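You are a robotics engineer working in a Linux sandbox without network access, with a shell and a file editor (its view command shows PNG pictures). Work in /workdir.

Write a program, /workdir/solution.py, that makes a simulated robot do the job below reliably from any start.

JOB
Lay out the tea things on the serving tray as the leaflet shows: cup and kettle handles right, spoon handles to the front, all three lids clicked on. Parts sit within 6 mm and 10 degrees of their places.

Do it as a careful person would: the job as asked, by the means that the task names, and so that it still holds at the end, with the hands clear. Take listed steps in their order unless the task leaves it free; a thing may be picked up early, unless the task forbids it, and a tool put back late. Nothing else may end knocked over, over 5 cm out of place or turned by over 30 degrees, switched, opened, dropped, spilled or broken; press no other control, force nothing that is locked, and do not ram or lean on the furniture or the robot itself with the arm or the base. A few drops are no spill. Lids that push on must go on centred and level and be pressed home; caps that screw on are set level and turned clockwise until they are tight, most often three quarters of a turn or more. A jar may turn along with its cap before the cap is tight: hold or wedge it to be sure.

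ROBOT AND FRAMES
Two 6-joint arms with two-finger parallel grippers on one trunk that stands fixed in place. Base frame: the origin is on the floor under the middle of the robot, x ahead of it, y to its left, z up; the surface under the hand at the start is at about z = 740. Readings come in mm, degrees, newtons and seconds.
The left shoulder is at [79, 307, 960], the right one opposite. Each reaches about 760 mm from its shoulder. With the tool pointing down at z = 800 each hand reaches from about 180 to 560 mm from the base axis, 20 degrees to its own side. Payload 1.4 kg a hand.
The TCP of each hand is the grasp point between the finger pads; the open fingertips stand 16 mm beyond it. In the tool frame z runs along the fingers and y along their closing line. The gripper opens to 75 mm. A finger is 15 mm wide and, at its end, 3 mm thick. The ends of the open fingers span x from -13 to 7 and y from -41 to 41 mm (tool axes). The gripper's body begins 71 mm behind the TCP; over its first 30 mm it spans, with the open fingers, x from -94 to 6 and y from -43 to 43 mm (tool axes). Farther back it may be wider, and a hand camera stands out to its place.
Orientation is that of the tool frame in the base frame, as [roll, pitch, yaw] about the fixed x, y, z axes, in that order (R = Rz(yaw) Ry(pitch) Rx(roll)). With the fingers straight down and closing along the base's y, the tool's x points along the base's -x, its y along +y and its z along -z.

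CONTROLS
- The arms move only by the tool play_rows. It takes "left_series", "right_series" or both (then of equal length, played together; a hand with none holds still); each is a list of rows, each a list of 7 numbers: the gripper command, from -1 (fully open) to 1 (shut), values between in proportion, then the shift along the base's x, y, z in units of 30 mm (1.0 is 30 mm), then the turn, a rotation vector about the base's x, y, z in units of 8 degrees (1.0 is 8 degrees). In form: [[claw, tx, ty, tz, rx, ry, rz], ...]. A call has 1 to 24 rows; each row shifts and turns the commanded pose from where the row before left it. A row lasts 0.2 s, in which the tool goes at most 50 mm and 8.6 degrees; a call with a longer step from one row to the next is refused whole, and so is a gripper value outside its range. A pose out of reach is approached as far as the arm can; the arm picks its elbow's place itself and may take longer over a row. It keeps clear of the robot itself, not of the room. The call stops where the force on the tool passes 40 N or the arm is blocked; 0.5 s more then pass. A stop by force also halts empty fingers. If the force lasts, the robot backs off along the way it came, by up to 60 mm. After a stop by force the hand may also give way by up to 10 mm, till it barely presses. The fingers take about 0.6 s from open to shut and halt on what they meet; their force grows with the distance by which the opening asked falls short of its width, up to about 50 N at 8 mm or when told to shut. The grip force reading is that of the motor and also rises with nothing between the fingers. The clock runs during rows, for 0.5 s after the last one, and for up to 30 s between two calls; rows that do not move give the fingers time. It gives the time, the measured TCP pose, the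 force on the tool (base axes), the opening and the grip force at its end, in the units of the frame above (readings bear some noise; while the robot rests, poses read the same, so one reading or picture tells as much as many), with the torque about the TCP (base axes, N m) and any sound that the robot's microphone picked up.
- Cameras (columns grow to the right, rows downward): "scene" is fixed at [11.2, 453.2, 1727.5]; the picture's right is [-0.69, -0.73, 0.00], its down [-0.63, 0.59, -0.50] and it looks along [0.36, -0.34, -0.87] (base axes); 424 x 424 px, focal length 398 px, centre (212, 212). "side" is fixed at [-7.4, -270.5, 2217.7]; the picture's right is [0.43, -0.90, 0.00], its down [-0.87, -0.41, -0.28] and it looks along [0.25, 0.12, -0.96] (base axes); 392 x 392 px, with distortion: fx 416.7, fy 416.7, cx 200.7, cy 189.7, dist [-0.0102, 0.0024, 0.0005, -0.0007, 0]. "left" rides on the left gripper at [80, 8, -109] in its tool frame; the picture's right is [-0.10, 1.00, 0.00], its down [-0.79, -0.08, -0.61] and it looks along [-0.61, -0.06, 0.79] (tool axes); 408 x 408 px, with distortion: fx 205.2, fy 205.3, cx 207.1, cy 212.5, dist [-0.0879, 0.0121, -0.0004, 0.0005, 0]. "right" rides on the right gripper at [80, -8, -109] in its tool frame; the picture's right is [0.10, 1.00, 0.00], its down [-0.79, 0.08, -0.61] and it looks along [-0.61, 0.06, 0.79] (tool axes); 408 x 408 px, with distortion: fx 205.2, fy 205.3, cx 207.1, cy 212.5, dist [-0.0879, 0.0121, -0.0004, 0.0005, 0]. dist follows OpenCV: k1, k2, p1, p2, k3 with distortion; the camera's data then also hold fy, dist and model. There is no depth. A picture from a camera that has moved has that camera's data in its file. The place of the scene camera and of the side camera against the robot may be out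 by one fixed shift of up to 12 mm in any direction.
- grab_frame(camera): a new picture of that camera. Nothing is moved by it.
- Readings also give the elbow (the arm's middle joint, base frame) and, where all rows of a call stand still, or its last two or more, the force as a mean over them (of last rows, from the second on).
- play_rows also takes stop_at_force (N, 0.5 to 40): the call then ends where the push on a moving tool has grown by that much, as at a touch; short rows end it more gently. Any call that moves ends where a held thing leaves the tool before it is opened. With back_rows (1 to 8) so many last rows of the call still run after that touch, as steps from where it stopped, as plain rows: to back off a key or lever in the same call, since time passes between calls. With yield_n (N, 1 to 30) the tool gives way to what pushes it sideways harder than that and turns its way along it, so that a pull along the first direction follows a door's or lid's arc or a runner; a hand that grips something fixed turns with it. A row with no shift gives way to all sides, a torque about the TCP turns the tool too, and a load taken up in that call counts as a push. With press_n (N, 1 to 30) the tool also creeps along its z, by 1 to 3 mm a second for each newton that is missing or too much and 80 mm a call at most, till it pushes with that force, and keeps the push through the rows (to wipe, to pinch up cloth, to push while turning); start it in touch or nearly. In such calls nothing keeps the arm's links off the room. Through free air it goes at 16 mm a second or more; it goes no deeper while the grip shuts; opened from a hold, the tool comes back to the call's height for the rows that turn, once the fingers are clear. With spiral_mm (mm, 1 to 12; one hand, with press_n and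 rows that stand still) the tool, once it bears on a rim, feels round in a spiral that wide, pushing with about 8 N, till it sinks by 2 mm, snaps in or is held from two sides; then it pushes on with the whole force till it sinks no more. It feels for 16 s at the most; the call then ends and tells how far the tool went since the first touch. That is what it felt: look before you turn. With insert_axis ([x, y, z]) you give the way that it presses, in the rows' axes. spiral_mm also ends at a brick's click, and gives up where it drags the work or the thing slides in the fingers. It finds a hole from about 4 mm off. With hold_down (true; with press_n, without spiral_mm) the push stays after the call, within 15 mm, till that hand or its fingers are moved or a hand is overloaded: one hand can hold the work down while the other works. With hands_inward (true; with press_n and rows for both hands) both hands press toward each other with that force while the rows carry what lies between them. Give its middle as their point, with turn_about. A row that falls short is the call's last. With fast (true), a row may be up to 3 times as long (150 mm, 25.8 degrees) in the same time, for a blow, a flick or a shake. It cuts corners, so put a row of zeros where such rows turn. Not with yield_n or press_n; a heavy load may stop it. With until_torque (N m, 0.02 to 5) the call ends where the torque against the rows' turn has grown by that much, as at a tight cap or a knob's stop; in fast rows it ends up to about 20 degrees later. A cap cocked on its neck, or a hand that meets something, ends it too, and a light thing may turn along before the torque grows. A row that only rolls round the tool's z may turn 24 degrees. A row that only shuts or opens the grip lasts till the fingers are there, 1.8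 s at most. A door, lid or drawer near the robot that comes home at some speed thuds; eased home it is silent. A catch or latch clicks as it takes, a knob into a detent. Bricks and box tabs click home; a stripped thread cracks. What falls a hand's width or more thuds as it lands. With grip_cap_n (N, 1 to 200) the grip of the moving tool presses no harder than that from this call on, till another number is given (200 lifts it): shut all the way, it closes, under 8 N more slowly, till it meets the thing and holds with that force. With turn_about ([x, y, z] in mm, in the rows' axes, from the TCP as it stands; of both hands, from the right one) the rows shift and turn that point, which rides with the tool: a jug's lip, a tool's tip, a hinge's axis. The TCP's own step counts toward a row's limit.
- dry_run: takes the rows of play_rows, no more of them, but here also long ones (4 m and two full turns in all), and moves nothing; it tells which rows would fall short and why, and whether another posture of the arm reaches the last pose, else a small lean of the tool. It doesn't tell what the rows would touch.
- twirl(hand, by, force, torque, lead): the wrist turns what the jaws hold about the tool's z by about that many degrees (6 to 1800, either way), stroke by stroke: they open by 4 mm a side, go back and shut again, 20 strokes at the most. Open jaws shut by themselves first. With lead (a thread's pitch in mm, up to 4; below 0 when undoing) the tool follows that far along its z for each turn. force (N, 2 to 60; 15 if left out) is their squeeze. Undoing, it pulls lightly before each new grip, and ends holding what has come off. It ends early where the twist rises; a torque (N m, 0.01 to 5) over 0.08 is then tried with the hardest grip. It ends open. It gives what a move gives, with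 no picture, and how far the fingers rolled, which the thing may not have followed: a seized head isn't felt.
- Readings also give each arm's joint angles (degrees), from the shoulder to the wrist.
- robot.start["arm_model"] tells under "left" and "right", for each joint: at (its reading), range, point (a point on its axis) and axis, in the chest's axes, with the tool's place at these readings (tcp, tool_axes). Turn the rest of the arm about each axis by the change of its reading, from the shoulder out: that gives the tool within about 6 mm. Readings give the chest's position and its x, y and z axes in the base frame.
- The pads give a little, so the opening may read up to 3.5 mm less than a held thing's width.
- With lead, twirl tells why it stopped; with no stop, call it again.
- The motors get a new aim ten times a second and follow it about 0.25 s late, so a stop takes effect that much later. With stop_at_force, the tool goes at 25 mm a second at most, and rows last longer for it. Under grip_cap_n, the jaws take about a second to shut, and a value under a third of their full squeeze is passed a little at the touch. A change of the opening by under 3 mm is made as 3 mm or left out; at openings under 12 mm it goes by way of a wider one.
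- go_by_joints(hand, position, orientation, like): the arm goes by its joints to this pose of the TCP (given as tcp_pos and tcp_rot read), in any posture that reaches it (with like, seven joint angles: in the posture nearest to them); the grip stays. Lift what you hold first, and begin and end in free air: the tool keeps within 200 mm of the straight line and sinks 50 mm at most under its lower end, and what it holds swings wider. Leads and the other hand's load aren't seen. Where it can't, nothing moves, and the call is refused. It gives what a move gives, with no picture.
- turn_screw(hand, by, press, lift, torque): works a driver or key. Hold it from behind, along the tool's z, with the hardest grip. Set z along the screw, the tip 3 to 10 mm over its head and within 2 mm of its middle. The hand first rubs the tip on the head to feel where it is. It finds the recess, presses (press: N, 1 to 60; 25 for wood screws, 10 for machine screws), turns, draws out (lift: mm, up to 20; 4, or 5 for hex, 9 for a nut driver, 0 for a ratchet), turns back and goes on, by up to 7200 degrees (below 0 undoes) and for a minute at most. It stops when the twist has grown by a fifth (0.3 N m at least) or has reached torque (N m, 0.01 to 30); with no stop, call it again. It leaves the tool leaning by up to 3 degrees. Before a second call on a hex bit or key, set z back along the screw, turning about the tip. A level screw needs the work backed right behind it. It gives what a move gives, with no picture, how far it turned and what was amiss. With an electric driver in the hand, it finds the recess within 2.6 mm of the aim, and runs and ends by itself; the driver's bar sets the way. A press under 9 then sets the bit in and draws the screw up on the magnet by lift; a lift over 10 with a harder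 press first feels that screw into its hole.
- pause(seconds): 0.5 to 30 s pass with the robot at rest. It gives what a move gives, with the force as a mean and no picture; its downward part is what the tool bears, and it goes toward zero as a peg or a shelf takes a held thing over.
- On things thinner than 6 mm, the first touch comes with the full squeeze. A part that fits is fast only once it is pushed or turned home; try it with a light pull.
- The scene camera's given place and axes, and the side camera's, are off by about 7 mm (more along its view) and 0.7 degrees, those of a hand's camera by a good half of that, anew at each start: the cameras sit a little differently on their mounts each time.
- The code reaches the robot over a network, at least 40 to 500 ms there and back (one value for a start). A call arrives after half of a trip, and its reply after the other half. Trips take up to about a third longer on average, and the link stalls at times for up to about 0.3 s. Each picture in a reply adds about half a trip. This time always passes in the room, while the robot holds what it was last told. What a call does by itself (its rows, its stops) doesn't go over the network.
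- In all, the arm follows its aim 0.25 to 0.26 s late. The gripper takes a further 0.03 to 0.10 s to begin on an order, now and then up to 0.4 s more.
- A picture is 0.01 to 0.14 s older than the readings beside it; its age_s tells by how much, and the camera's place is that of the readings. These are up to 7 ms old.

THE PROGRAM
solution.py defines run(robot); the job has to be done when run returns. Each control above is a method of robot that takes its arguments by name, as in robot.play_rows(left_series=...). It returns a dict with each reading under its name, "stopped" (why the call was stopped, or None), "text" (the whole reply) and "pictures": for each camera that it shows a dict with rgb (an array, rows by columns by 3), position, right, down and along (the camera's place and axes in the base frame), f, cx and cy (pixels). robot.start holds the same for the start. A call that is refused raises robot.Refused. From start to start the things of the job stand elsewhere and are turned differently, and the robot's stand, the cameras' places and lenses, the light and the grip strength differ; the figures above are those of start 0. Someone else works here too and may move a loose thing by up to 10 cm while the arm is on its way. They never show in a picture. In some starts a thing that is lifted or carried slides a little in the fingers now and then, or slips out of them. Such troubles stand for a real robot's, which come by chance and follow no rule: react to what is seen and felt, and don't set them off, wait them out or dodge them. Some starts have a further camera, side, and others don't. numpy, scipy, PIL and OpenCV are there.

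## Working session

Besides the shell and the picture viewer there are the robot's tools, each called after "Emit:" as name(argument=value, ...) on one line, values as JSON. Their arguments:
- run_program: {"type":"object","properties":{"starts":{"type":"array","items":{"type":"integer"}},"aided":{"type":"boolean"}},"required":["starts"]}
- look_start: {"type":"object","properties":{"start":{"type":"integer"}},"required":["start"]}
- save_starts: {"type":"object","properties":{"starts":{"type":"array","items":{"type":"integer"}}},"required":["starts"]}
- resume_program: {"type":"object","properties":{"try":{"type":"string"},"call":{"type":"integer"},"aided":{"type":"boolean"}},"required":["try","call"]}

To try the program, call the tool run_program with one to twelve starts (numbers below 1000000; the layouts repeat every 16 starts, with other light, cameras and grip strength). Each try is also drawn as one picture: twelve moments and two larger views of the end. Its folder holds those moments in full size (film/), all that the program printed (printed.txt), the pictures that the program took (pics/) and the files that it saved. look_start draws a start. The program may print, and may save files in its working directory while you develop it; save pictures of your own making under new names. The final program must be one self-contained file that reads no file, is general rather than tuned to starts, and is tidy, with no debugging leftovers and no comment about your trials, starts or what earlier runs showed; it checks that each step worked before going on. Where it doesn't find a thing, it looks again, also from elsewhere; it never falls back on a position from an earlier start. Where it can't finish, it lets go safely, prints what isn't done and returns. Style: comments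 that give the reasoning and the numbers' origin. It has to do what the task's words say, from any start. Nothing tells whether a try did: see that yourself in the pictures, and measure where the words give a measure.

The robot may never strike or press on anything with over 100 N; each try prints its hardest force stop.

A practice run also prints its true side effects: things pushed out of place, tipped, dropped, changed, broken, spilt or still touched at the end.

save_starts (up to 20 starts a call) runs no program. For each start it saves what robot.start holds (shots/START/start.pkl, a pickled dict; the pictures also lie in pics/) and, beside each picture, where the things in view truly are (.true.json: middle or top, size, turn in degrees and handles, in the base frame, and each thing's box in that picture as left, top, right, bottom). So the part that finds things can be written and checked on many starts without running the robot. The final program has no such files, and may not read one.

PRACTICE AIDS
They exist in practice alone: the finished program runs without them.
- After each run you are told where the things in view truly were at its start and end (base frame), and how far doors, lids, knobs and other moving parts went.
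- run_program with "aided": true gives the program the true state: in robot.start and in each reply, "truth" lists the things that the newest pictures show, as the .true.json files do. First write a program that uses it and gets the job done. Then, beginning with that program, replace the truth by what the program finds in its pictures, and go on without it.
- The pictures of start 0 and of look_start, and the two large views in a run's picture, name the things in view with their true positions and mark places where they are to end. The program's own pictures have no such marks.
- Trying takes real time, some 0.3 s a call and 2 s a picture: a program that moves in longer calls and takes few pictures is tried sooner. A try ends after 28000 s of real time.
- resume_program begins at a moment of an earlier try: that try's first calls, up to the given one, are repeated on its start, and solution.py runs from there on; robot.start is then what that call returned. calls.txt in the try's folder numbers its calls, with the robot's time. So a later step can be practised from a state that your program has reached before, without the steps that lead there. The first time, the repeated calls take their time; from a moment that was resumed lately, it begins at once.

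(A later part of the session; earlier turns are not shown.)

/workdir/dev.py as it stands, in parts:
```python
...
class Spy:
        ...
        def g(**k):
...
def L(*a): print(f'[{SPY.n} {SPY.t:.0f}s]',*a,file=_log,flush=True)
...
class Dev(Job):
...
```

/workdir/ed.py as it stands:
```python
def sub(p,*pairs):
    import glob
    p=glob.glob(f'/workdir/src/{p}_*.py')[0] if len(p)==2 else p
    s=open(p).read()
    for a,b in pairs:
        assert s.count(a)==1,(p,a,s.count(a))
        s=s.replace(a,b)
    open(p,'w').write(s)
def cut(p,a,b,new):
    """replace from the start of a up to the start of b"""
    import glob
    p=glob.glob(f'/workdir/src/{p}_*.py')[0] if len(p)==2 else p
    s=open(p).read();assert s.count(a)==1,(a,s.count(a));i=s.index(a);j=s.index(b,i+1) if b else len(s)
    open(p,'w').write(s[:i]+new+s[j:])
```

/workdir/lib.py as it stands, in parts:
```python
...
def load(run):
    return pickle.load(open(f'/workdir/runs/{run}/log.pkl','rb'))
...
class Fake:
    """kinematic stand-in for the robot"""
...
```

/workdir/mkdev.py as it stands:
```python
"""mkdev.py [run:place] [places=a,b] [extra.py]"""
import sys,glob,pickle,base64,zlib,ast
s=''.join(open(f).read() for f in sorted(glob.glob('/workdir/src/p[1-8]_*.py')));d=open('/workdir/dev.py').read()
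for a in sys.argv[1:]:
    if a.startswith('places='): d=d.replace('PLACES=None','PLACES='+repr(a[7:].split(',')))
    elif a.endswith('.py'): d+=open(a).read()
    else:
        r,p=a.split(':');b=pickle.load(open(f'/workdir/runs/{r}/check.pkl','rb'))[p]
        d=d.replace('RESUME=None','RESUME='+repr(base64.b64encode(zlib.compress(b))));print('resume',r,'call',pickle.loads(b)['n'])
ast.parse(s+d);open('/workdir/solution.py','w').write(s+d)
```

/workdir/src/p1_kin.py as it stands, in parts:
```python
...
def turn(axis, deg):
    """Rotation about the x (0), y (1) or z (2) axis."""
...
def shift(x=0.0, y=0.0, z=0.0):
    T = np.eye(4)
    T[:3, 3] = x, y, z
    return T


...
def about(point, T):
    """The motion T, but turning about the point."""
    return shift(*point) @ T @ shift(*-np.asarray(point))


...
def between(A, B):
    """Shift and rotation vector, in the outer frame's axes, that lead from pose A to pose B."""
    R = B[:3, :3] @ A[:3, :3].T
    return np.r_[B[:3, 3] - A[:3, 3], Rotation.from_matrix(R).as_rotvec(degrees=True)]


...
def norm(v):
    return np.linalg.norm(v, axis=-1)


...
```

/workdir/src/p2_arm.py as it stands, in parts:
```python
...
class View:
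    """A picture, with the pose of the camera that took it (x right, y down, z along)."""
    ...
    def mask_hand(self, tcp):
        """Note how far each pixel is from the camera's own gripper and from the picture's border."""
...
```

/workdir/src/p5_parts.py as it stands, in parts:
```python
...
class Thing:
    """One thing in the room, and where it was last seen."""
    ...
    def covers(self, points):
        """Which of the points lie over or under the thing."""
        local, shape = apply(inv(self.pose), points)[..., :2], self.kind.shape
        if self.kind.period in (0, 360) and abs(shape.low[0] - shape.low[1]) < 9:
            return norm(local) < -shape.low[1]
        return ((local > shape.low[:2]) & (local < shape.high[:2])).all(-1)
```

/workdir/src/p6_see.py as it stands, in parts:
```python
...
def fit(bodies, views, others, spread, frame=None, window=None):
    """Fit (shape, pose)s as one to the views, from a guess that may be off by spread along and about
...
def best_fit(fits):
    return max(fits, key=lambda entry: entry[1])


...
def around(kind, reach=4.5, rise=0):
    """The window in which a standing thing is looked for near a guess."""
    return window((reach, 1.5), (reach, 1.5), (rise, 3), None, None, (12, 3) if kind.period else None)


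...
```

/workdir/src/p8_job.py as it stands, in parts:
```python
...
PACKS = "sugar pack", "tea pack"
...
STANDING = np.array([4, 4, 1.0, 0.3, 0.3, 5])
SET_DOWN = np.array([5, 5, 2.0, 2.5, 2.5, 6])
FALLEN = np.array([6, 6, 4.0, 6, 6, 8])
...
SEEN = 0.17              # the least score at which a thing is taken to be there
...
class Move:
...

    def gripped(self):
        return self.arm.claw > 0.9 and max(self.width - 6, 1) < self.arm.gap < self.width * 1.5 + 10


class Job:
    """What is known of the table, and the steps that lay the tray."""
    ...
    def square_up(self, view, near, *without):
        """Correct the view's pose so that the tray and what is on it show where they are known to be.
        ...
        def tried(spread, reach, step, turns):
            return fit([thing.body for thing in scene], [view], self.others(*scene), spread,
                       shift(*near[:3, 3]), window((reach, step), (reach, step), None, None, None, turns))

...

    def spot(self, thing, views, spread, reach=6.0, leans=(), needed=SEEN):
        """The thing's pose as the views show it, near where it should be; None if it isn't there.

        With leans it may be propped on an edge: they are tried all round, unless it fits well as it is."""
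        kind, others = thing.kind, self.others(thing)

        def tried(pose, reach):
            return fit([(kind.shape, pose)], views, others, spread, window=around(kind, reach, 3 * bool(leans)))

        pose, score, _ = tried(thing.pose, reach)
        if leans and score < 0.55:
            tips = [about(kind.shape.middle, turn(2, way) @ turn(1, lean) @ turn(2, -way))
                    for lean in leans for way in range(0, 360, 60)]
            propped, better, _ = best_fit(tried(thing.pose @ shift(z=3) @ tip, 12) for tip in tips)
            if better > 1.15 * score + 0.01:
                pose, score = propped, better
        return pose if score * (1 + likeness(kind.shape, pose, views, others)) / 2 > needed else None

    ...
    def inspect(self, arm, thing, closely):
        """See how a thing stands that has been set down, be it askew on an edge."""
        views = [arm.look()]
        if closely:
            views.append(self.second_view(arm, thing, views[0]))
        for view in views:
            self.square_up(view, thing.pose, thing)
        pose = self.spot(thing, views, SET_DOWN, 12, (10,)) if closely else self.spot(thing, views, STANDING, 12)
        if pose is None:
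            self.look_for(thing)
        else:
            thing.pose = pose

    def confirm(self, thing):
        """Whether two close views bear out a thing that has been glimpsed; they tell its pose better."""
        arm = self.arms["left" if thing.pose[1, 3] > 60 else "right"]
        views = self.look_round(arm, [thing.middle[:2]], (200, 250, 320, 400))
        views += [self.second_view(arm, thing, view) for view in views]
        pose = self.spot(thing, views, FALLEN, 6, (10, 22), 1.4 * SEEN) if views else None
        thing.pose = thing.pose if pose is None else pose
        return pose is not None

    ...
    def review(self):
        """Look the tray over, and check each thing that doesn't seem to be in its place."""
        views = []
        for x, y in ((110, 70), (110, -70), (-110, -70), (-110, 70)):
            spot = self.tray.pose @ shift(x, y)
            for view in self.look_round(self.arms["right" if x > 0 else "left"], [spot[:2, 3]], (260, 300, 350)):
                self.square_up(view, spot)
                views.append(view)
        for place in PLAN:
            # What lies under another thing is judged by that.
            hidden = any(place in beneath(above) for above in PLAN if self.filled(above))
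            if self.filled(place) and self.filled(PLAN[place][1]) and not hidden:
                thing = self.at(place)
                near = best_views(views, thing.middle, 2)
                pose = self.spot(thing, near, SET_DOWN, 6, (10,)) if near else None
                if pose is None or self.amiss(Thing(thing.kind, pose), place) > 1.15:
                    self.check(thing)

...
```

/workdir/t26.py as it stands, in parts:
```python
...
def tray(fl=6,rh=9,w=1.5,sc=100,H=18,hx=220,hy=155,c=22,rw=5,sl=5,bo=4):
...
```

```bash
cd /workdir && cat > e91.py <<'EOF'
from ed import *
sub('p8',
('''    def gripped(self):
        return self.arm.claw > 0.9 and max(self.width - 6, 1) < self.arm.gap < self.width * 1.5 + 10
''','''    def gripped(self):
        """Small things may lie askew in the jaws. Around a pack, 12 mm too wide means its tub."""
        spare = 9 if self.width > 36 else 10 + self.width / 2
        return self.arm.claw > 0.9 and max(self.width - 6, 1) < self.arm.gap < self.width + spare
'''),
('''    def spot(self, thing, views, spread, reach=6.0, leans=(), needed=SEEN):
        """The thing's pose as the views show it, near where it should be; None if it isn't there.

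        With leans it may be propped on an edge: they are tried all round, unless it fits well as it is."""''',
'''    def spot(self, thing, views, spread, reach=6.0, leaning=False, needed=SEEN):
        """The thing's pose as the views show it, near where it should be; None if it isn't there.

        If it may be leaning on an edge, that is tried all round: the worse it fits, the steeper."""'''),
('window=around(kind, reach, 3 * bool(leans)))','window=around(kind, reach, 3 * leaning))'),
('''        if leans and score < 0.55:
            tips = [about(kind.shape.middle, turn(2, way) @ turn(1, lean) @ turn(2, -way))
                    for lean in leans for way in range(0, 360, 60)]
            propped, better, _ = best_fit(tried(thing.pose @ shift(z=3) @ tip, 12) for tip in tips)
''','''        if leaning and score < 0.55:
            # One side of the foot stays down, so the middle rises by about 1 % of the foot a degree.
            tips = [shift(z=kind.foot * lean / 100)
                    @ about(kind.shape.middle, turn(2, way) @ turn(1, lean) @ turn(2, -way))
                    for lean in ((10,) if score > 0.4 else (10, 22, 33)) for way in range(0, 360, 45)]
            propped, better, _ = best_fit(tried(thing.pose @ tip, 12) for tip in tips)
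'''),
('''        pose = self.spot(thing, views, SET_DOWN, 12, (10,)) if closely else self.spot(thing, views, STANDING, 12)
''','''        pose = self.spot(thing, views, SET_DOWN if closely else STANDING, 12, closely)
'''),
('self.spot(thing, views, FALLEN, 6, (10, 22), 1.4 * SEEN)','self.spot(thing, views, FALLEN, 6, True, 1.4 * SEEN)'),
('self.spot(thing, near, SET_DOWN, 6, (10,))','self.spot(thing, near, SET_DOWN, 6, True)'),
)
EOF
python3 e91.py && grep -n "self.spot(" src/p8_job.py && sed -n 150,175p dev.py; cat src/p6_see.py | sed -n 150,307p
```

```text
428:        pose = self.spot(thing, views, SET_DOWN if closely else STANDING, 12, closely)
439:        pose = self.spot(thing, views, FALLEN, 6, True, 1.4 * SEEN) if views else None
533:        pose = self.spot(thing, [arm.look()], STANDING)
579:            pose = self.spot(host, [view], SEATED, 3.0)
791:                pose = self.spot(thing, near, SET_DOWN, 6, True) if near else None
        if not RESUME: job.calibrate();job.survey()
        if PLACES:
            for place in PLACES: job.lay(place)
        else: job.lay_all()
    except Exception: L(traceback.format_exc());print('crash')
    finally:
        try: job.checkpoint('end');job.finish()
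        except Exception: L(traceback.format_exc());print('crash')
        print('undone',[(p,job.reasons.get(p)) for p in PLAN if not job.filled(p)]);dev_end(job)
    ground = Shape(box((160, 160, 160), (-400, 400), (-400, 400), (-2, -1)), step=900)
    _, points, normals, steps = outline(kind.shape, np.eye(4), view, [(ground, np.eye(4))])
    keep = (abs(points[:, 2] - kind.level) < 5) & (norm(steps) > 0.1)
    points, normals, steps = points[keep, :2], normals[keep] * (1, -1), steps[keep]
    weight = np.minimum(norm(steps), 0.5)
    weight = weight / (np.square(normals @ normals.T) @ weight)
    return points, normals, unit(steps) * (weight / weight.sum())[:, None]


def plan_gradients(views, plane):
    """The pictures' steps of colour, laid onto a level grid and averaged: an outline at just that
    height falls on the same cells in all of them."""
    total, count = np.zeros((2, *plane.shape), np.float32), np.zeros(plane.shape[:2], np.float32)
    for view in views:
        coarse = view.project(plane[::4, ::4]).astype(np.float32)
        uv = sample(coarse, np.stack(np.indices(plane.shape[:2])[::-1], -1) / 4, -99)
        lab = cv2.GaussianBlur(sample(view.lab, uv), (0, 0), 0.7)
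        steps = np.array(np.gradient(lab, axis=(1, 0))) / (lab[..., :1] + 30)
        rays = view.eye - plane
        weight = (view.free(uv) > 4) * (rays[..., 2] / norm(rays) ** 2 * 300).clip(0) ** 3
        total += steps * (weight / np.sqrt(np.square(steps).sum((0, 3)) + 0.03 ** 2))[..., None]
        count += weight
    return (total / (count + 0.02)[..., None]).transpose(0, 3, 1, 2)


def guesses(kind, views, middle, half, ground, yaws, most, taken):
    """The likeliest upright poses of a kind within a rectangle of the table, off the taken things."""
    margin = kind.shape.radius
    plane = grid(half[0] + margin, half[1] + margin, CELL, ground + kind.level) + (*middle, 0)
    size = [fft.next_fast_len(n, True) for n in plane.shape[:2]]
    spectrum = fft.rfft2(plan_gradients(views, plane), size)
    points, normals, steps = plan_edges(kind)
    scores = []
    for yaw in yaws:
        R = turn(2, yaw)[:2, :2]
        column, row = np.round(-points @ R.T / CELL).astype(int).T
        pattern = np.zeros((*size, 2, 3), np.float32)
        np.add.at(pattern, (row, column), (normals @ R.T)[:, :, None] * steps[:, None])
        scores.append(fft.irfft2((spectrum * fft.rfft2(pattern.transpose(2, 3, 0, 1))).sum((0, 1)), size))
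    scores = np.array(scores)[:, :plane.shape[0], :plane.shape[1]]
    best, found = scores.max(0) * (abs(plane[..., :2] - middle) < half).all(-1), []
    for thing in taken:
        best[thing.covers(plane)] = 0
    while len(found) < most and best.max() > 0.1:
        at = np.unravel_index(best.argmax(), best.shape)
        found.append(stood(*plane[at][:2], ground, yaws[scores[:, at[0], at[1]].argmax()]))
        best[norm(plane - plane[at]) < 0.45 * margin] = 0
    return found


def best_views(views, point, count=3):
    """The views that show the point nearest, and clear of the fingers."""
    def merit(view):
        far = norm(point - view.eye)
        return min(view.free(view.project(point)) * far / view.focal[0], 45) / far ** 1.5
    return [view for view in sorted(views, key=merit, reverse=True)[:count] if merit(view) > 0]


def likeness(shape, pose, views, others):
    """How well the colours on and around the shape go with those that it would show there."""
    seen, expected = [], []
    for view in views:
        middle = apply(pose, shape.middle)
        along = unit(middle - view.eye)
        right = unit(np.cross(view.pose[:3, 1], along))
        points = middle + (shape.radius + 8) * grid(1, 1, 0.05)[..., :2] @ [right, np.cross(along, right)]
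        rays = unit(points - view.eye).reshape(-1, 3)
        own, colour = cast(view.eye, rays, [(shape, pose)])
        depth, behind = cast(view.eye, rays, others)
        behind[np.isinf(depth)] = WHITE
        shown = np.isfinite(own) & (own < depth + 3)
        uv = view.project(points)
        keep = (cv2.dilate(shown.reshape(41, 41).astype(np.uint8), np.ones((7, 7))) > 0) & (view.free(uv) > 3)
        if keep.sum() > 20:
            for pile, rgb in ((seen, sample(view.rgb, uv)[keep]),
                              (expected, np.where(shown[:, None], colour, behind)[keep.ravel()])):
                tone = np.log(rgb + 25) @ OPPONENT
                pile.append(tone - tone.mean(0))
    return unit(np.concatenate(seen).ravel()) @ unit(np.concatenate(expected).ravel()) if seen else 0.0


# The upper side of a handle as (x, z), the width that it shows within, and whether it is brighter
# (1) or darker (-1) than what lies behind it.
HANDLES = {"cup": ([(34, 55), (37, 56), (40, 56), (43, 55), (46, 52.5), (49, 49), (51, 44)], 7.5, 1),
           "kettle": ([(56, 120), (64, 120), (72, 120), (80, 116), (88, 110), (96, 102), (101, 85)], 14, -1)}


def handle_turns(kind, pose, views):
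    """The turns of a round body at which the pictures show a ridge where its handle would be."""
    path, width, sign = HANDLES[kind.name]
    yaws = np.arange(0, 360, 1.5)
    lines = apply(pose @ turn(2, yaws), [(x, y, z) for y in (-width, 0, width) for x, z in path])
    left, crest, right = np.split(lines, 3, 1)
    total, count = 0, 3
    for view in views:
        uv, rays, far = view.project(lines), unit(crest - view.eye), norm(crest - view.eye)
        a, b, c = np.split(sign * np.log(sample(view.lab, uv)[..., 0] + 15), 3, 1)
        body = Shape(lathe(WHITE, (kind.foot, 0), (path[0][0] - 0.7 * width, kind.level)), step=99)
        clear = cast(view.eye, rays.reshape(-1, 3), [(body, pose)])[0].reshape(far.shape) > far - 3
        weight = (clear * (view.free(uv).reshape(len(yaws), 3, -1).min(1) > 2)
                  * np.square(norm(np.cross(rays, unit(right - left))) * 250 / far))
        total += (np.tanh(np.minimum(b - a, b - c) / 0.15).clip(-0.3) * weight).sum(1)
        count += weight.sum(1)
    ridge, turns = sum(np.roll(total / count, k) * (3 - abs(k)) for k in range(-2, 3)), []
    while len(turns) < 4 and ridge.max() > (0.5 * turns[0][0] if turns else -9):
        turns.append((ridge.max(), yaws[ridge.argmax()]))
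        ridge[abs(wrap(yaws - turns[-1][1])) < 20] = -9
    return [yaw for _, yaw in turns]


UPRIGHT = np.array([6, 6, 0.6, 0.2, 0.2, 8])      # how far a guess at a standing thing may be off


def around(kind, reach=4.5, rise=0):
    """The window in which a standing thing is looked for near a guess."""
    return window((reach, 1.5), (reach, 1.5), (rise, 3), None, None, (12, 3) if kind.period else None)


def find(kind, views, middle, half, ground, bodies, taken, hints=()):
    """Things of a kind within a rectangle of the table: (score, thing), the likeliest first.

    ground tells the height that a thing stands at, and the bodies may hide it. The taken things leave
    no room for it, but near the poses hints, where it may stand on one of them."""
    round_body = kind.name in ("cup", "kettle", "stand") or not kind.period
    yaws = [0] if round_body else np.arange(0, kind.period, max(300 / kind.shape.radius, 4))
    most = 10 if kind.name in ("spoon", "sweet") else 4
    poses = [shift(z=ground(pose[:2, 3]) - pose[2, 3]) @ pose
             for pose in guesses(kind, views, middle, half, ground(middle), yaws, most, taken)]
    for pose in hints:
        near = best_views(views, apply(pose, kind.shape.middle))
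        if near:
            poses.append(fit([(kind.shape, pose)], near, bodies, 2 * UPRIGHT, window=around(kind, 15))[0])
    found = []
    for pose in poses:
        near = best_views(views, apply(pose, kind.shape.middle))
        if not near:
            continue
        turns = turn(2, np.arange(0, 180 if kind.name == "stand" else 1, 20))
        if kind.name in HANDLES:
            pose = fit([(kind.shape, pose)], near, bodies, UPRIGHT, window=around(kind))[0]
            turns = turn(2, np.array(handle_turns(kind, pose, near)))
        if kind.name == "spoon":
            # Its handle, which shows best, looks the same from either end.
            turns = [np.eye(4), about((0, -26.8, 0), turn(2, 180))]
        for turned in turns:
            T, score, _ = fit([(kind.shape, pose @ turned)], near, bodies, UPRIGHT, window=around(kind))
            # The two tubs, packs and lids differ in a colour alone, which may show only from aside.
            wide = best_views(views, T[:3, 3], 8)
            if not kind.twin or likeness(kind.shape, T, wide, bodies) > likeness(kind.twin.shape, T, wide, bodies):
                found.append((score * (1 + likeness(kind.shape, T, near, bodies)) / 2, Thing(kind, T)))
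    best = []
    for score, thing in sorted(found, key=lambda entry: -entry[0]):
        points = apply(thing.pose, kind.skin[::40])
        beside = [other for other in taken if not hints or other.pose[2, 3] > thing.pose[2, 3] - 2]
        if all(other.covers(points).mean() < 0.15 for _, other in best) and all(
                other.covers(points).mean() < 0.4 for other in beside):
            best.append((score, thing))
    return best
```

```bash
cd /workdir && cat lib.py | head -80; ls -d runs/*/log.pkl | tail -40
```

```text
import pickle,sys,numpy as np,cv2
def load(run):
    return pickle.load(open(f'/workdir/runs/{run}/log.pkl','rb'))
def sheet(ims,path,cols=4,s=1.0,labels=None):
    ims=[cv2.resize(np.ascontiguousarray(np.clip(i,0,255).astype(np.uint8)[...,::-1]),None,fx=s,fy=s,interpolation=cv2.INTER_CUBIC if s>1 else cv2.INTER_AREA) for i in ims]
    h=max(i.shape[0] for i in ims);w=max(i.shape[1] for i in ims)
    rows=-(-len(ims)//cols);out=np.zeros((rows*h,cols*w,3),np.uint8)
    for k,i in enumerate(ims):
        if labels is not None: cv2.putText(i,str(labels[k]),(3,14),0,.5,(0,0,255),1)
        out[k//cols*h:k//cols*h+i.shape[0],k%cols*w:k%cols*w+i.shape[1]]=i
    cv2.imwrite(path,out)
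import glob
for _f in sorted(glob.glob('/workdir/src/p[1-8]_*.py')): exec(compile(open(_f).read(),_f,'exec'))
def views(d,tags=('tour',)):
    out=[]
    for i,l in enumerate(d['log']):
        if l['tag'] in tags:
            v=View(dict(l['pic'],rgb=l['rgb']),l['pose'],l['gap']);v.i=i;v.hand=l['h'];v.state=l['state'];a=Arm.__new__(Arm);a.hand=l['h'];a.errors=d['errors'][l['h']];v.pose=a.true_from(v.state)@a.mount();v.tcp=a.true_from(v.state);v.mask_hand(v.tcp);out.append(v)
    return out
def virt(v,c,half=60,n=400,up=(0,0,1)):
    """virtual pinhole aimed at c"""
    c=np.asarray(c,float);z=unit(c-v.eye);x=unit(np.cross(z,up));y=np.cross(z,x)
    P=np.eye(4);P[:3,:3]=np.c_[x,y,z];P[:3,3]=v.eye
    f=n/2/half*norm(c-v.eye)
    u,w=np.meshgrid(np.arange(n)-n/2+.5,np.arange(n)-n/2+.5)
    pts=v.eye+(u[...,None]*x+w[...,None]*y)/f*200+z*200
    uv=v.project(pts).astype(np.float32)
    im=cv2.remap(v.rgb,uv,None,cv2.INTER_CUBIC)
    return View(dict(rgb=im,f=f,cx=n/2,cy=n/2),P)
def draw(v,im,pts,col=(255,0,0),closed=False):
    uv=v.project(np.asarray(pts,float));cv2.polylines(im,[np.round(uv*16).astype(np.int32)],closed,col,1,cv2.LINE_AA,4)
def dots(v,im,pts,col=(255,0,0),r=1):
    for p in v.project(np.asarray(pts,float)).reshape(-1,2): cv2.circle(im,tuple(np.round(p*16).astype(int).tolist()),int(r*16),col,-1,cv2.LINE_AA,4)
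def best(V,c,n=4,maxd=330):
    c=np.asarray(c,float);o=[]
    for v in V:
        uv=v.project(c);d=norm(c-v.eye)
        if 70<uv[0]<340 and 50<uv[1]<165 and d<maxd and (c-v.eye)@v.pose[:3,2]>0: o.append((d,v))
    return [v for d,v in sorted(o,key=lambda t:t[0])[:n]]
def bright(im,g=None):
    g=g or 235/np.percentile(im,99)
    return np.ascontiguousarray((np.clip(im*g/255,0,1)**.8*255).astype(np.uint8))
def truth(d,name,key='truth'):
    return [t for t in d[key] if name in t['name']]

def overlay(v,shape,pose,others=(),half=None,n=300,g=1.3):
    c=apply(pose,shape.middle);w=virt(v,c,half or shape.radius*1.1,n);im=bright(w.rgb,g)
    i,p,nn,st=outline(shape,pose,v,list(others));dots(w,im,p,(255,0,0),.7);return im

class Fake:
    """kinematic stand-in for the robot"""
    class Refused(Exception): pass
    def __init__(s,n=0):
        s.start=pickle.load(open(f'/workdir/shots/{n}/start.pkl','rb'));s.r=dict(s.start);s.r['stopped']=None;s.r['t']=0
        s.T={h:Arm(s,h).reading for h in HANDS}
    def _set(s,h,T):
        s.T[h]=T;q=inverse(h,T);s.r[h+'_joint angles']=np.insert(q*SENSE[h]+STRAIGHT,2,0);s.r[h+'_tcp_pos']=T[:3,3];s.r[h+'_tcp_rot']=Rotation.from_matrix(T[:3,:3]).as_euler('xyz',True);return dict(s.r)
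    def go_by_joints(s,hand,position,orientation):
        T=shift(*position);T[:3,:3]=Rotation.from_euler('xyz',orientation,True).as_matrix();return s._set(hand,T)
    def play_rows(s,fast=False,**k):
        h='left' if 'left_series' in k else 'right';T=s.T[h].copy()
        for r in k[h+'_series']:
            r=np.array(r);assert norm(r[1:4])*30<=(150 if fast else 50) and norm(r[4:])*8<=(25.8 if fast else 8.6)
            T[:3,3]+=r[1:4]*30;T[:3,:3]=nudge([0,0,0,*r[4:]*8])[:3,:3]@T[:3,:3];s.r['t']+=.2
        s.r['t']+=.8
        return s._set(h,T)
    def grab_frame(s,camera):
        p=dict(s.start['pictures'][camera]);C=s.T[camera]@mount_of(camera);p.update(position=C[:3,3],right=C[:3,0],down=C[:3,1],along=C[:3,2]);return dict(pictures={camera:p})

import json,time
def survey_data(n):
    r=glob.glob(f'/workdir/runs/01[012]_start{n}')[0].split('/')[-1];d=load(r);return d,views(d,('survey',))
NAMES={'kettle':'kettle','glass':'glass','napkin pack':'napkin pack','coaster':'coaster','stand':'napkin stand','saucer':'saucer','cup':'cup','spoon':'spoon','tea tub':'tea tub','sugar tub':'sugar tub','tea pack':'bag pack','sugar pack':'sachet','tray':'tray'}
def true_poses(T):
    out={}
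    for k,s in NAMES.items():
        for t in T:
            if s in t['name']:
                P=stood(t['centre'][0],t['centre'][1],t['foot_top_z'][0],t['yaw'])
                if k=='kettle': P=P@shift(-22.5)
runs/035_start7/log.pkl
runs/036_start13/log.pkl
runs/037_start13/log.pkl
runs/038_start100/log.pkl
runs/038_start101/log.pkl
runs/038_start102/log.pkl
runs/038_start103/log.pkl
runs/038_start104/log.pkl
runs/038_start105/log.pkl
runs/038_start106/log.pkl
runs/038_start107/log.pkl
runs/038_start96/log.pkl
runs/038_start97/log.pkl
runs/038_start98/log.pkl
runs/038_start99/log.pkl
runs/039_start108/log.pkl
runs/039_start109/log.pkl
runs/039_start110/log.pkl
runs/039_start111/log.pkl
runs/039_start112/log.pkl
runs/039_start113/log.pkl
runs/039_start114/log.pkl
runs/039_start115/log.pkl
runs/039_start116/log.pkl
runs/039_start117/log.pkl
runs/039_start118/log.pkl
runs/039_start121/log.pkl
runs/040_start114/log.pkl
runs/045_start122/log.pkl
runs/045_start123/log.pkl
runs/045_start124/log.pkl
runs/045_start125/log.pkl
runs/045_start126/log.pkl
runs/045_start127/log.pkl
runs/045_start128/log.pkl
runs/045_start129/log.pkl
runs/045_start131/log.pkl
runs/045_start132/log.pkl
runs/045_start135/log.pkl
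runs/045_start136/log.pkl
```

```bash
cd /workdir && cat > t91.py <<'EOF'
from lib import *
job=Job(Fake());K=job.kinds
def old(job,thing,views,spread,reach):
    kind,others=thing.kind,job.others(thing)
    tried=lambda pose,reach:fit([(kind.shape,pose)],views,others,spread,window=around(kind,reach,3))
    pose,score,_=tried(thing.pose,reach);s0=score
    if score<.55:
        p,b,_=best_fit(tried(thing.pose@shift(z=3)@about(kind.shape.middle,turn(2,w)@turn(1,10)@turn(2,-w)),12) for w in range(0,360,60))
        if b>1.15*score+.01: pose,score=p,b
    return pose,s0,score
for r in sys.argv[1:]:
    d=load(r);seen=set();n=0
    for i,l in enumerate(d['log'][:-1]):
        for f in l['fits']:
            if np.array_equal(f['spread'],SET_DOWN) and i not in seen and any(g['bodies'][0][1] is f['bodies'][0][1] or np.array_equal(g['bodies'][0][1],f['bodies'][0][1]) for g in d['log'][i+1]['fits']):
                seen|={i,i+1}
                name,P=f['bodies'][0];job.things=[Thing(K[a],b.copy()) for a,b in f['others'] if a!='board'];job.tray=job.things[0]
                for t in job.things[1:]:
                    if job.tray.covers(t.middle): t.place='x'
                th=Thing(K[name],P);job.things.append(th);V=[]
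                for m in d['log'][i:i+2]:
                    v=View(dict(m['pic'],rgb=m['rgb']),m['pose'],m['gap']);v.tcp=m['tcp'];v.mask_hand(v.tcp);job.square_up(v,P,th);V.append(v)
                a,s0,s1=old(job,th,V,SET_DOWN,12);b=job.spot(th,V,SET_DOWN,12,True);n+=1
                if b is None or norm(between(a,b))>2: print(r,i,name,round(s0,2),round(s1,2),'old',between(P,a).round(),'new',b is not None and between(P,b).round(),flush=True)
    print(r,n,'checked',flush=True)
EOF
(OMP_NUM_THREADS=1 timeout 900 python3 t91.py 045_start122 045_start123 045_start124 045_start125 045_start126 045_start127 045_start128 045_start129 045_start131 045_start132 > t91.txt 2>&1 &)
cat > x_lodge.py <<'EOF'

_lower=Dev.lower;FORCED={}
def lower(s,move,view,host,aim,rise,drop):
    if move.place in PACKS and drop and move.place not in FORCED:
        k=int(abs(s.robot.start['left_tcp_pos'][0])*10)+(move.place=='tea pack')*3
        off=FORCED[move.place]=[(0,8),(0,-8),(7,0),(-7,0),(0,-10),(5,8),(0,10)][k%7];L('   FORCED',off);aim=shift(*off)@aim
    return _lower(s,move,view,host,aim,rise,drop)
Dev.lower=lower
EOF
python3 mkdev.py "places=stand,tea,sugar,sugar pack,tea pack" x_lodge.py; sleep 45; cat t91.txt
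```

```text
045_start122 25 checked
045_start123 31 checked
```

Emit:
run_program(starts=[1000,1009,1004,999,984,988], aided=true)

```text
start 1000: the program ran to its end; ended at 448 s after 246 calls; force stops 0; side effects: none; picture: runs/048_start1000/film.png
truly, at the start (base frame, mm): serving tray middle [334.0, -10.0, 749.0], turned -91.0 degrees; small guest kettle middle [421.0, 396.0, 810.0], turned -86.0 degrees; small fluted glass middle [248.0, 439.0, 790.0], turned -86.0 degrees; banded napkin pack middle [271.0, 331.0, 777.0], turned 4.0 degrees; rimmed cork coaster middle [367.0, -569.0, 746.0], turned 38.0 degrees; round napkin stand middle [730.0, -564.0, 768.0], turned 22.0 degrees; blue-rimmed saucer middle [203.0, -326.0, 748.0], turned -85.0 degrees; blue-banded cup middle [354.0, -316.0, 771.0], turned -150.0 degrees; black-handled spoon middle [542.0, -91.0, 745.0], turned 3.0 degrees; blue-rimmed saucer middle [225.0, -499.0, 748.0], turned -99.0 degrees; blue-banded cup middle [361.0, -417.0, 771.0], turned 157.0 degrees; black-handled spoon middle [591.0, -118.0, 745.0], turned 0.0 degrees; pink tea tub middle [595.0, -423.0, 760.0], turned 175.0 degrees; tea bag pack middle [679.0, -344.0, 757.0], turned -97.0 degrees; pink sugar tub middle [493.0, -351.0, 760.0], turned 41.0 degrees; sugar sachet pack middle [559.0, -250.0, 757.0], turned -115.0 degrees
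truly, at the end (base frame, mm): serving tray middle [334.0, -10.0, 749.0], turned -90.0 degrees; small guest kettle middle [421.0, 396.0, 810.0], turned -86.0 degrees; small fluted glass middle [248.0, 439.0, 790.0], turned -86.0 degrees; banded napkin pack middle [271.0, 331.0, 777.0], turned 4.0 degrees; rimmed cork coaster middle [367.0, -569.0, 746.0], turned 38.0 degrees; round napkin stand middle [421.0, 149.0, 774.0], turned 89.0 degrees; blue-rimmed saucer middle [203.0, -326.0, 748.0], turned -85.0 degrees; blue-banded cup middle [354.0, -316.0, 771.0], turned -150.0 degrees; black-handled spoon middle [542.0, -91.0, 745.0], turned 3.0 degrees; blue-rimmed saucer middle [225.0, -499.0, 748.0], turned -99.0 degrees; blue-banded cup middle [361.0, -417.0, 771.0], turned 157.0 degrees; black-handled spoon middle [591.0, -118.0, 745.0], turned 0.0 degrees; pink tea tub middle [424.0, 55.0, 766.0], turned -90.0 degrees; tea bag pack middle [421.0, 54.0, 767.0], turned -91.0 degrees; pink sugar tub middle [422.0, -26.0, 766.0], turned 90.0 degrees; sugar sachet pack middle [424.0, -26.0, 767.0], turned -88.0 degrees
undone [('kettle', None), ('napkins', None), ('sugar lid', None), ('tea lid', None), ('kettle lid', None), ('right saucer', None), ('left saucer', None), ('coaster', None), ('sweet', None), ('left spoon', None), ('right spoon', None), ('glass', None), ('left cup', None), ('right cup', None)]
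cpu 45

start 1009: the program ran to its end; ended at 463 s after 272 calls; force stops 0; side effects: none; picture: runs/048_start1009/film.png
truly, at the start (base frame, mm): serving tray middle [314.0, 40.0, 749.0], turned -94.0 degrees; small guest kettle middle [431.0, 469.0, 810.0], turned -85.0 degrees; small fluted glass middle [256.0, 509.0, 790.0], turned -85.0 degrees; banded napkin pack middle [282.0, 401.0, 777.0], turned 5.0 degrees; rimmed cork coaster middle [372.0, -513.0, 746.0], turned -16.0 degrees; round napkin stand middle [743.0, -384.0, 768.0], turned 135.0 degrees; blue-rimmed saucer middle [213.0, -304.0, 748.0], turned -82.0 degrees; blue-banded cup middle [356.0, -265.0, 771.0], turned -160.0 degrees; black-handled spoon middle [530.0, -42.0, 745.0], turned 6.0 degrees; blue-rimmed saucer middle [208.0, -453.0, 748.0], turned -85.0 degrees; blue-banded cup middle [370.0, -371.0, 771.0], turned 170.0 degrees; black-handled spoon middle [587.0, -33.0, 745.0], turned -3.0 degrees; pink tea tub middle [611.0, -286.0, 760.0], turned 111.0 degrees; tea bag pack middle [615.0, -168.0, 757.0], turned -132.0 degrees; pink sugar tub middle [478.0, -295.0, 760.0], turned -91.0 degrees; sugar sachet pack middle [745.0, -191.0, 757.0], turned 84.0 degrees
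truly, at the end (base frame, mm): serving tray middle [314.0, 40.0, 749.0], turned -94.0 degrees; small guest kettle middle [431.0, 469.0, 810.0], turned -85.0 degrees; small fluted glass middle [256.0, 509.0, 790.0], turned -85.0 degrees; banded napkin pack middle [282.0, 401.0, 777.0], turned 5.0 degrees; rimmed cork coaster middle [372.0, -513.0, 746.0], turned -16.0 degrees; round napkin stand middle [415.0, 189.0, 774.0], turned 85.0 degrees; blue-rimmed saucer middle [213.0, -304.0, 748.0], turned -82.0 degrees; blue-banded cup middle [356.0, -265.0, 771.0], turned -160.0 degrees; black-handled spoon middle [530.0, -42.0, 745.0], turned 6.0 degrees; blue-rimmed saucer middle [208.0, -453.0, 748.0], turned -85.0 degrees; blue-banded cup middle [370.0, -371.0, 771.0], turned 170.0 degrees; black-handled spoon middle [587.0, -33.0, 745.0], turned -3.0 degrees; pink tea tub middle [408.0, 97.0, 766.0], turned 87.0 degrees; tea bag pack middle [410.0, 95.0, 767.0], turned -94.0 degrees; pink sugar tub middle [401.0, 21.0, 766.0], turned -94.0 degrees; sugar sachet pack middle [398.0, 21.0, 767.0], turned 86.0 degrees
undone [('kettle', None), ('napkins', None), ('sugar lid', None), ('tea lid', None), ('kettle lid', None), ('right saucer', None), ('left saucer', None), ('coaster', None), ('sweet', None), ('left spoon', None), ('right spoon', None), ('glass', None), ('left cup', None), ('right cup', None)]
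cpu 48

start 1004: the program ran to its end; ended at 546 s after 258 calls; force stops 0; side effects: none; picture: runs/048_start1004/film.png
truly, at the start (base frame, mm): serving tray middle [368.0, 134.0, 749.0], turned -84.0 degrees; small guest kettle middle [506.0, 540.0, 810.0], turned -91.0 degrees; small fluted glass middle [337.0, 599.0, 790.0], turned -91.0 degrees; banded napkin pack middle [350.0, 489.0, 777.0], turned -1.0 degrees; rimmed cork coaster middle [413.0, -428.0, 746.0], turned -101.0 degrees; round napkin stand middle [715.0, -449.0, 768.0], turned -112.0 degrees; blue-rimmed saucer middle [252.0, -233.0, 748.0], turned -95.0 degrees; blue-banded cup middle [414.0, -212.0, 771.0], turned -157.0 degrees; black-handled spoon middle [586.0, 108.0, 745.0], turned -7.0 degrees; blue-rimmed saucer middle [271.0, -477.0, 748.0], turned 98.0 degrees; blue-banded cup middle [419.0, -321.0, 771.0], turned 32.0 degrees; black-handled spoon middle [584.0, -41.0, 745.0], turned -12.0 degrees; pink tea tub middle [553.0, -204.0, 760.0], turned -76.0 degrees; tea bag pack middle [784.0, -217.0, 757.0], turned -45.0 degrees; pink sugar tub middle [572.0, -296.0, 760.0], turned -86.0 degrees; sugar sachet pack middle [673.0, -224.0, 757.0], turned 62.0 degrees
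truly, at the end (base frame, mm): serving tray middle [368.0, 134.0, 749.0], turned -84.0 degrees; small guest kettle middle [506.0, 540.0, 810.0], turned -91.0 degrees; small fluted glass middle [337.0, 599.0, 790.0], turned -91.0 degrees; banded napkin pack middle [350.0, 489.0, 777.0], turned -1.0 degrees; rimmed cork coaster middle [413.0, -428.0, 746.0], turned -101.0 degrees; round napkin stand middle [438.0, 300.0, 774.0], turned 94.0 degrees; blue-rimmed saucer middle [252.0, -233.0, 748.0], turned -95.0 degrees; blue-banded cup middle [414.0, -212.0, 771.0], turned -157.0 degrees; black-handled spoon middle [586.0, 108.0, 745.0], turned -7.0 degrees; blue-rimmed saucer middle [271.0, -477.0, 748.0], turned 98.0 degrees; blue-banded cup middle [419.0, -321.0, 771.0], turned 32.0 degrees; black-handled spoon middle [584.0, -41.0, 745.0], turned -12.0 degrees; pink tea tub middle [451.0, 205.0, 766.0], turned 96.0 degrees; tea bag pack middle [448.0, 206.0, 767.0], turned -85.0 degrees; pink sugar tub middle [457.0, 126.0, 766.0], turned -84.0 degrees; sugar sachet pack middle [456.0, 126.0, 767.0], turned 94.0 degrees
undone [('kettle', None), ('napkins', None), ('sugar lid', None), ('tea lid', None), ('kettle lid', None), ('right saucer', None), ('left saucer', None), ('coaster', None), ('sweet', None), ('left spoon', None), ('right spoon', None), ('glass', None), ('left cup', None), ('right cup', None)]
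cpu 46

start 999: the program ran to its end; ended at 545 s after 292 calls; force stops 0; side effects: none; picture: runs/048_start999/film.png
truly, at the start (base frame, mm): serving tray middle [359.0, 32.0, 749.0], turned -91.0 degrees; small guest kettle middle [465.0, 423.0, 810.0], turned -93.0 degrees; small fluted glass middle [298.0, 489.0, 790.0], turned -93.0 degrees; banded napkin pack middle [307.0, 378.0, 777.0], turned -3.0 degrees; rimmed cork coaster middle [407.0, -479.0, 746.0], turned -89.0 degrees; round napkin stand middle [746.0, -439.0, 768.0], turned 134.0 degrees; blue-rimmed saucer middle [266.0, -296.0, 748.0], turned -79.0 degrees; blue-banded cup middle [401.0, -243.0, 771.0], turned 179.0 degrees; black-handled spoon middle [564.0, -33.0, 745.0], turned -22.0 degrees; blue-rimmed saucer middle [287.0, -493.0, 748.0], turned 88.0 degrees; blue-banded cup middle [405.0, -369.0, 771.0], turned 174.0 degrees; black-handled spoon middle [639.0, -25.0, 745.0], turned 4.0 degrees; pink tea tub middle [532.0, -277.0, 760.0], turned -95.0 degrees; tea bag pack middle [693.0, -184.0, 757.0], turned -91.0 degrees; pink sugar tub middle [810.0, -211.0, 760.0], turned -76.0 degrees; sugar sachet pack middle [581.0, -157.0, 757.0], turned -13.0 degrees
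truly, at the end (base frame, mm): serving tray middle [359.0, 32.0, 749.0], turned -91.0 degrees; small guest kettle middle [465.0, 423.0, 810.0], turned -93.0 degrees; small fluted glass middle [298.0, 489.0, 790.0], turned -93.0 degrees; banded napkin pack middle [307.0, 378.0, 777.0], turned -3.0 degrees; rimmed cork coaster middle [407.0, -479.0, 746.0], turned -89.0 degrees; round napkin stand middle [446.0, 187.0, 774.0], turned -91.0 degrees; blue-rimmed saucer middle [266.0, -296.0, 748.0], turned -79.0 degrees; blue-banded cup middle [401.0, -243.0, 771.0], turned 179.0 degrees; black-handled spoon middle [564.0, -33.0, 745.0], turned -22.0 degrees; blue-rimmed saucer middle [287.0, -493.0, 748.0], turned 88.0 degrees; blue-banded cup middle [405.0, -369.0, 771.0], turned 174.0 degrees; black-handled spoon middle [639.0, -25.0, 745.0], turned 4.0 degrees; pink tea tub middle [448.0, 96.0, 766.0], turned -91.0 degrees; tea bag pack middle [447.0, 97.0, 767.0], turned -90.0 degrees; pink sugar tub middle [445.0, 18.0, 766.0], turned 89.0 degrees; sugar sachet pack middle [444.0, 17.0, 767.0], turned -92.0 degrees
undone [('kettle', None), ('napkins', None), ('sugar lid', None), ('tea lid', None), ('kettle lid', None), ('right saucer', None), ('left saucer', None), ('coaster', None), ('sweet', None), ('left spoon', None), ('right spoon', None), ('glass', None), ('left cup', None), ('right cup', None)]
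cpu 47

start 984: the program ran to its end; ended at 516 s after 291 calls; force stops 0; side effects: none; picture: runs/048_start984/film.png
truly, at the start (base frame, mm): serving tray middle [334.0, -10.0, 749.0], turned -91.0 degrees; small guest kettle middle [421.0, 396.0, 810.0], turned -86.0 degrees; small fluted glass middle [248.0, 439.0, 790.0], turned -86.0 degrees; banded napkin pack middle [271.0, 331.0, 777.0], turned 4.0 degrees; rimmed cork coaster middle [367.0, -569.0, 746.0], turned 38.0 degrees; round napkin stand middle [730.0, -564.0, 768.0], turned 22.0 degrees; blue-rimmed saucer middle [203.0, -326.0, 748.0], turned -85.0 degrees; blue-banded cup middle [354.0, -316.0, 771.0], turned -150.0 degrees; black-handled spoon middle [542.0, -91.0, 745.0], turned 3.0 degrees; blue-rimmed saucer middle [225.0, -499.0, 748.0], turned -99.0 degrees; blue-banded cup middle [361.0, -417.0, 771.0], turned 157.0 degrees; black-handled spoon middle [591.0, -118.0, 745.0], turned 0.0 degrees; pink tea tub middle [595.0, -423.0, 760.0], turned 175.0 degrees; tea bag pack middle [679.0, -344.0, 757.0], turned -97.0 degrees; pink sugar tub middle [493.0, -351.0, 760.0], turned 41.0 degrees; sugar sachet pack middle [559.0, -250.0, 757.0], turned -115.0 degrees
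truly, at the end (base frame, mm): serving tray middle [334.0, -10.0, 749.0], turned -91.0 degrees; small guest kettle middle [421.0, 396.0, 810.0], turned -86.0 degrees; small fluted glass middle [248.0, 439.0, 790.0], turned -86.0 degrees; banded napkin pack middle [271.0, 331.0, 777.0], turned 4.0 degrees; rimmed cork coaster middle [367.0, -569.0, 746.0], turned 38.0 degrees; round napkin stand middle [422.0, 145.0, 774.0], turned -91.0 degrees; blue-rimmed saucer middle [203.0, -326.0, 748.0], turned -85.0 degrees; blue-banded cup middle [354.0, -316.0, 771.0], turned -150.0 degrees; black-handled spoon middle [542.0, -91.0, 745.0], turned 3.0 degrees; blue-rimmed saucer middle [225.0, -499.0, 748.0], turned -99.0 degrees; blue-banded cup middle [361.0, -417.0, 771.0], turned 157.0 degrees; black-handled spoon middle [591.0, -118.0, 745.0], turned 0.0 degrees; pink tea tub middle [425.0, 54.0, 766.0], turned -91.0 degrees; tea bag pack middle [422.0, 55.0, 767.0], turned -91.0 degrees; pink sugar tub middle [423.0, -23.0, 766.0], turned 89.0 degrees; sugar sachet pack middle [420.0, -22.0, 767.0], turned -91.0 degrees
undone [('kettle', None), ('napkins', None), ('sugar lid', None), ('tea lid', None), ('kettle lid', None), ('right saucer', None), ('left saucer', None), ('coaster', None), ('sweet', None), ('left spoon', None), ('right spoon', None), ('glass', None), ('left cup', None), ('right cup', None)]
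cpu 49

start 988: the program ran to its end; ended at 480 s after 288 calls; force stops 0; side effects: none; picture: runs/048_start988/film.png
truly, at the start (base frame, mm): serving tray middle [368.0, 134.0, 749.0], turned -84.0 degrees; small guest kettle middle [506.0, 540.0, 810.0], turned -91.0 degrees; small fluted glass middle [337.0, 599.0, 790.0], turned -91.0 degrees; banded napkin pack middle [350.0, 489.0, 777.0], turned -1.0 degrees; rimmed cork coaster middle [413.0, -428.0, 746.0], turned -101.0 degrees; round napkin stand middle [715.0, -449.0, 768.0], turned -112.0 degrees; blue-rimmed saucer middle [252.0, -233.0, 748.0], turned -95.0 degrees; blue-banded cup middle [414.0, -212.0, 771.0], turned -157.0 degrees; black-handled spoon middle [586.0, 108.0, 745.0], turned -7.0 degrees; blue-rimmed saucer middle [271.0, -477.0, 748.0], turned 98.0 degrees; blue-banded cup middle [419.0, -321.0, 771.0], turned 32.0 degrees; black-handled spoon middle [584.0, -41.0, 745.0], turned -12.0 degrees; pink tea tub middle [553.0, -204.0, 760.0], turned -76.0 degrees; tea bag pack middle [784.0, -217.0, 757.0], turned -45.0 degrees; pink sugar tub middle [572.0, -296.0, 760.0], turned -86.0 degrees; sugar sachet pack middle [673.0, -224.0, 757.0], turned 62.0 degrees
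truly, at the end (base frame, mm): serving tray middle [368.0, 134.0, 749.0], turned -84.0 degrees; small guest kettle middle [506.0, 540.0, 810.0], turned -91.0 degrees; small fluted glass middle [337.0, 599.0, 790.0], turned -91.0 degrees; banded napkin pack middle [350.0, 489.0, 777.0], turned -1.0 degrees; rimmed cork coaster middle [413.0, -428.0, 746.0], turned -101.0 degrees; round napkin stand middle [438.0, 299.0, 774.0], turned 95.0 degrees; blue-rimmed saucer middle [252.0, -233.0, 748.0], turned -95.0 degrees; blue-banded cup middle [414.0, -212.0, 771.0], turned -157.0 degrees; black-handled spoon middle [586.0, 108.0, 745.0], turned -7.0 degrees; blue-rimmed saucer middle [271.0, -477.0, 748.0], turned 98.0 degrees; blue-banded cup middle [419.0, -321.0, 771.0], turned 32.0 degrees; black-handled spoon middle [584.0, -41.0, 745.0], turned -12.0 degrees; pink tea tub middle [451.0, 207.0, 766.0], turned 96.0 degrees; tea bag pack middle [449.0, 209.0, 767.0], turned -83.0 degrees; pink sugar tub middle [455.0, 129.0, 766.0], turned -85.0 degrees; sugar sachet pack middle [452.0, 128.0, 767.0], turned 94.0 degrees
undone [('kettle', None), ('napkins', None), ('sugar lid', None), ('tea lid', None), ('kettle lid', None), ('right saucer', None), ('left saucer', None), ('coaster', None), ('sweet', None), ('left spoon', None), ('right spoon', None), ('glass', None), ('left cup', None), ('right cup', None)]
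cpu 46
```

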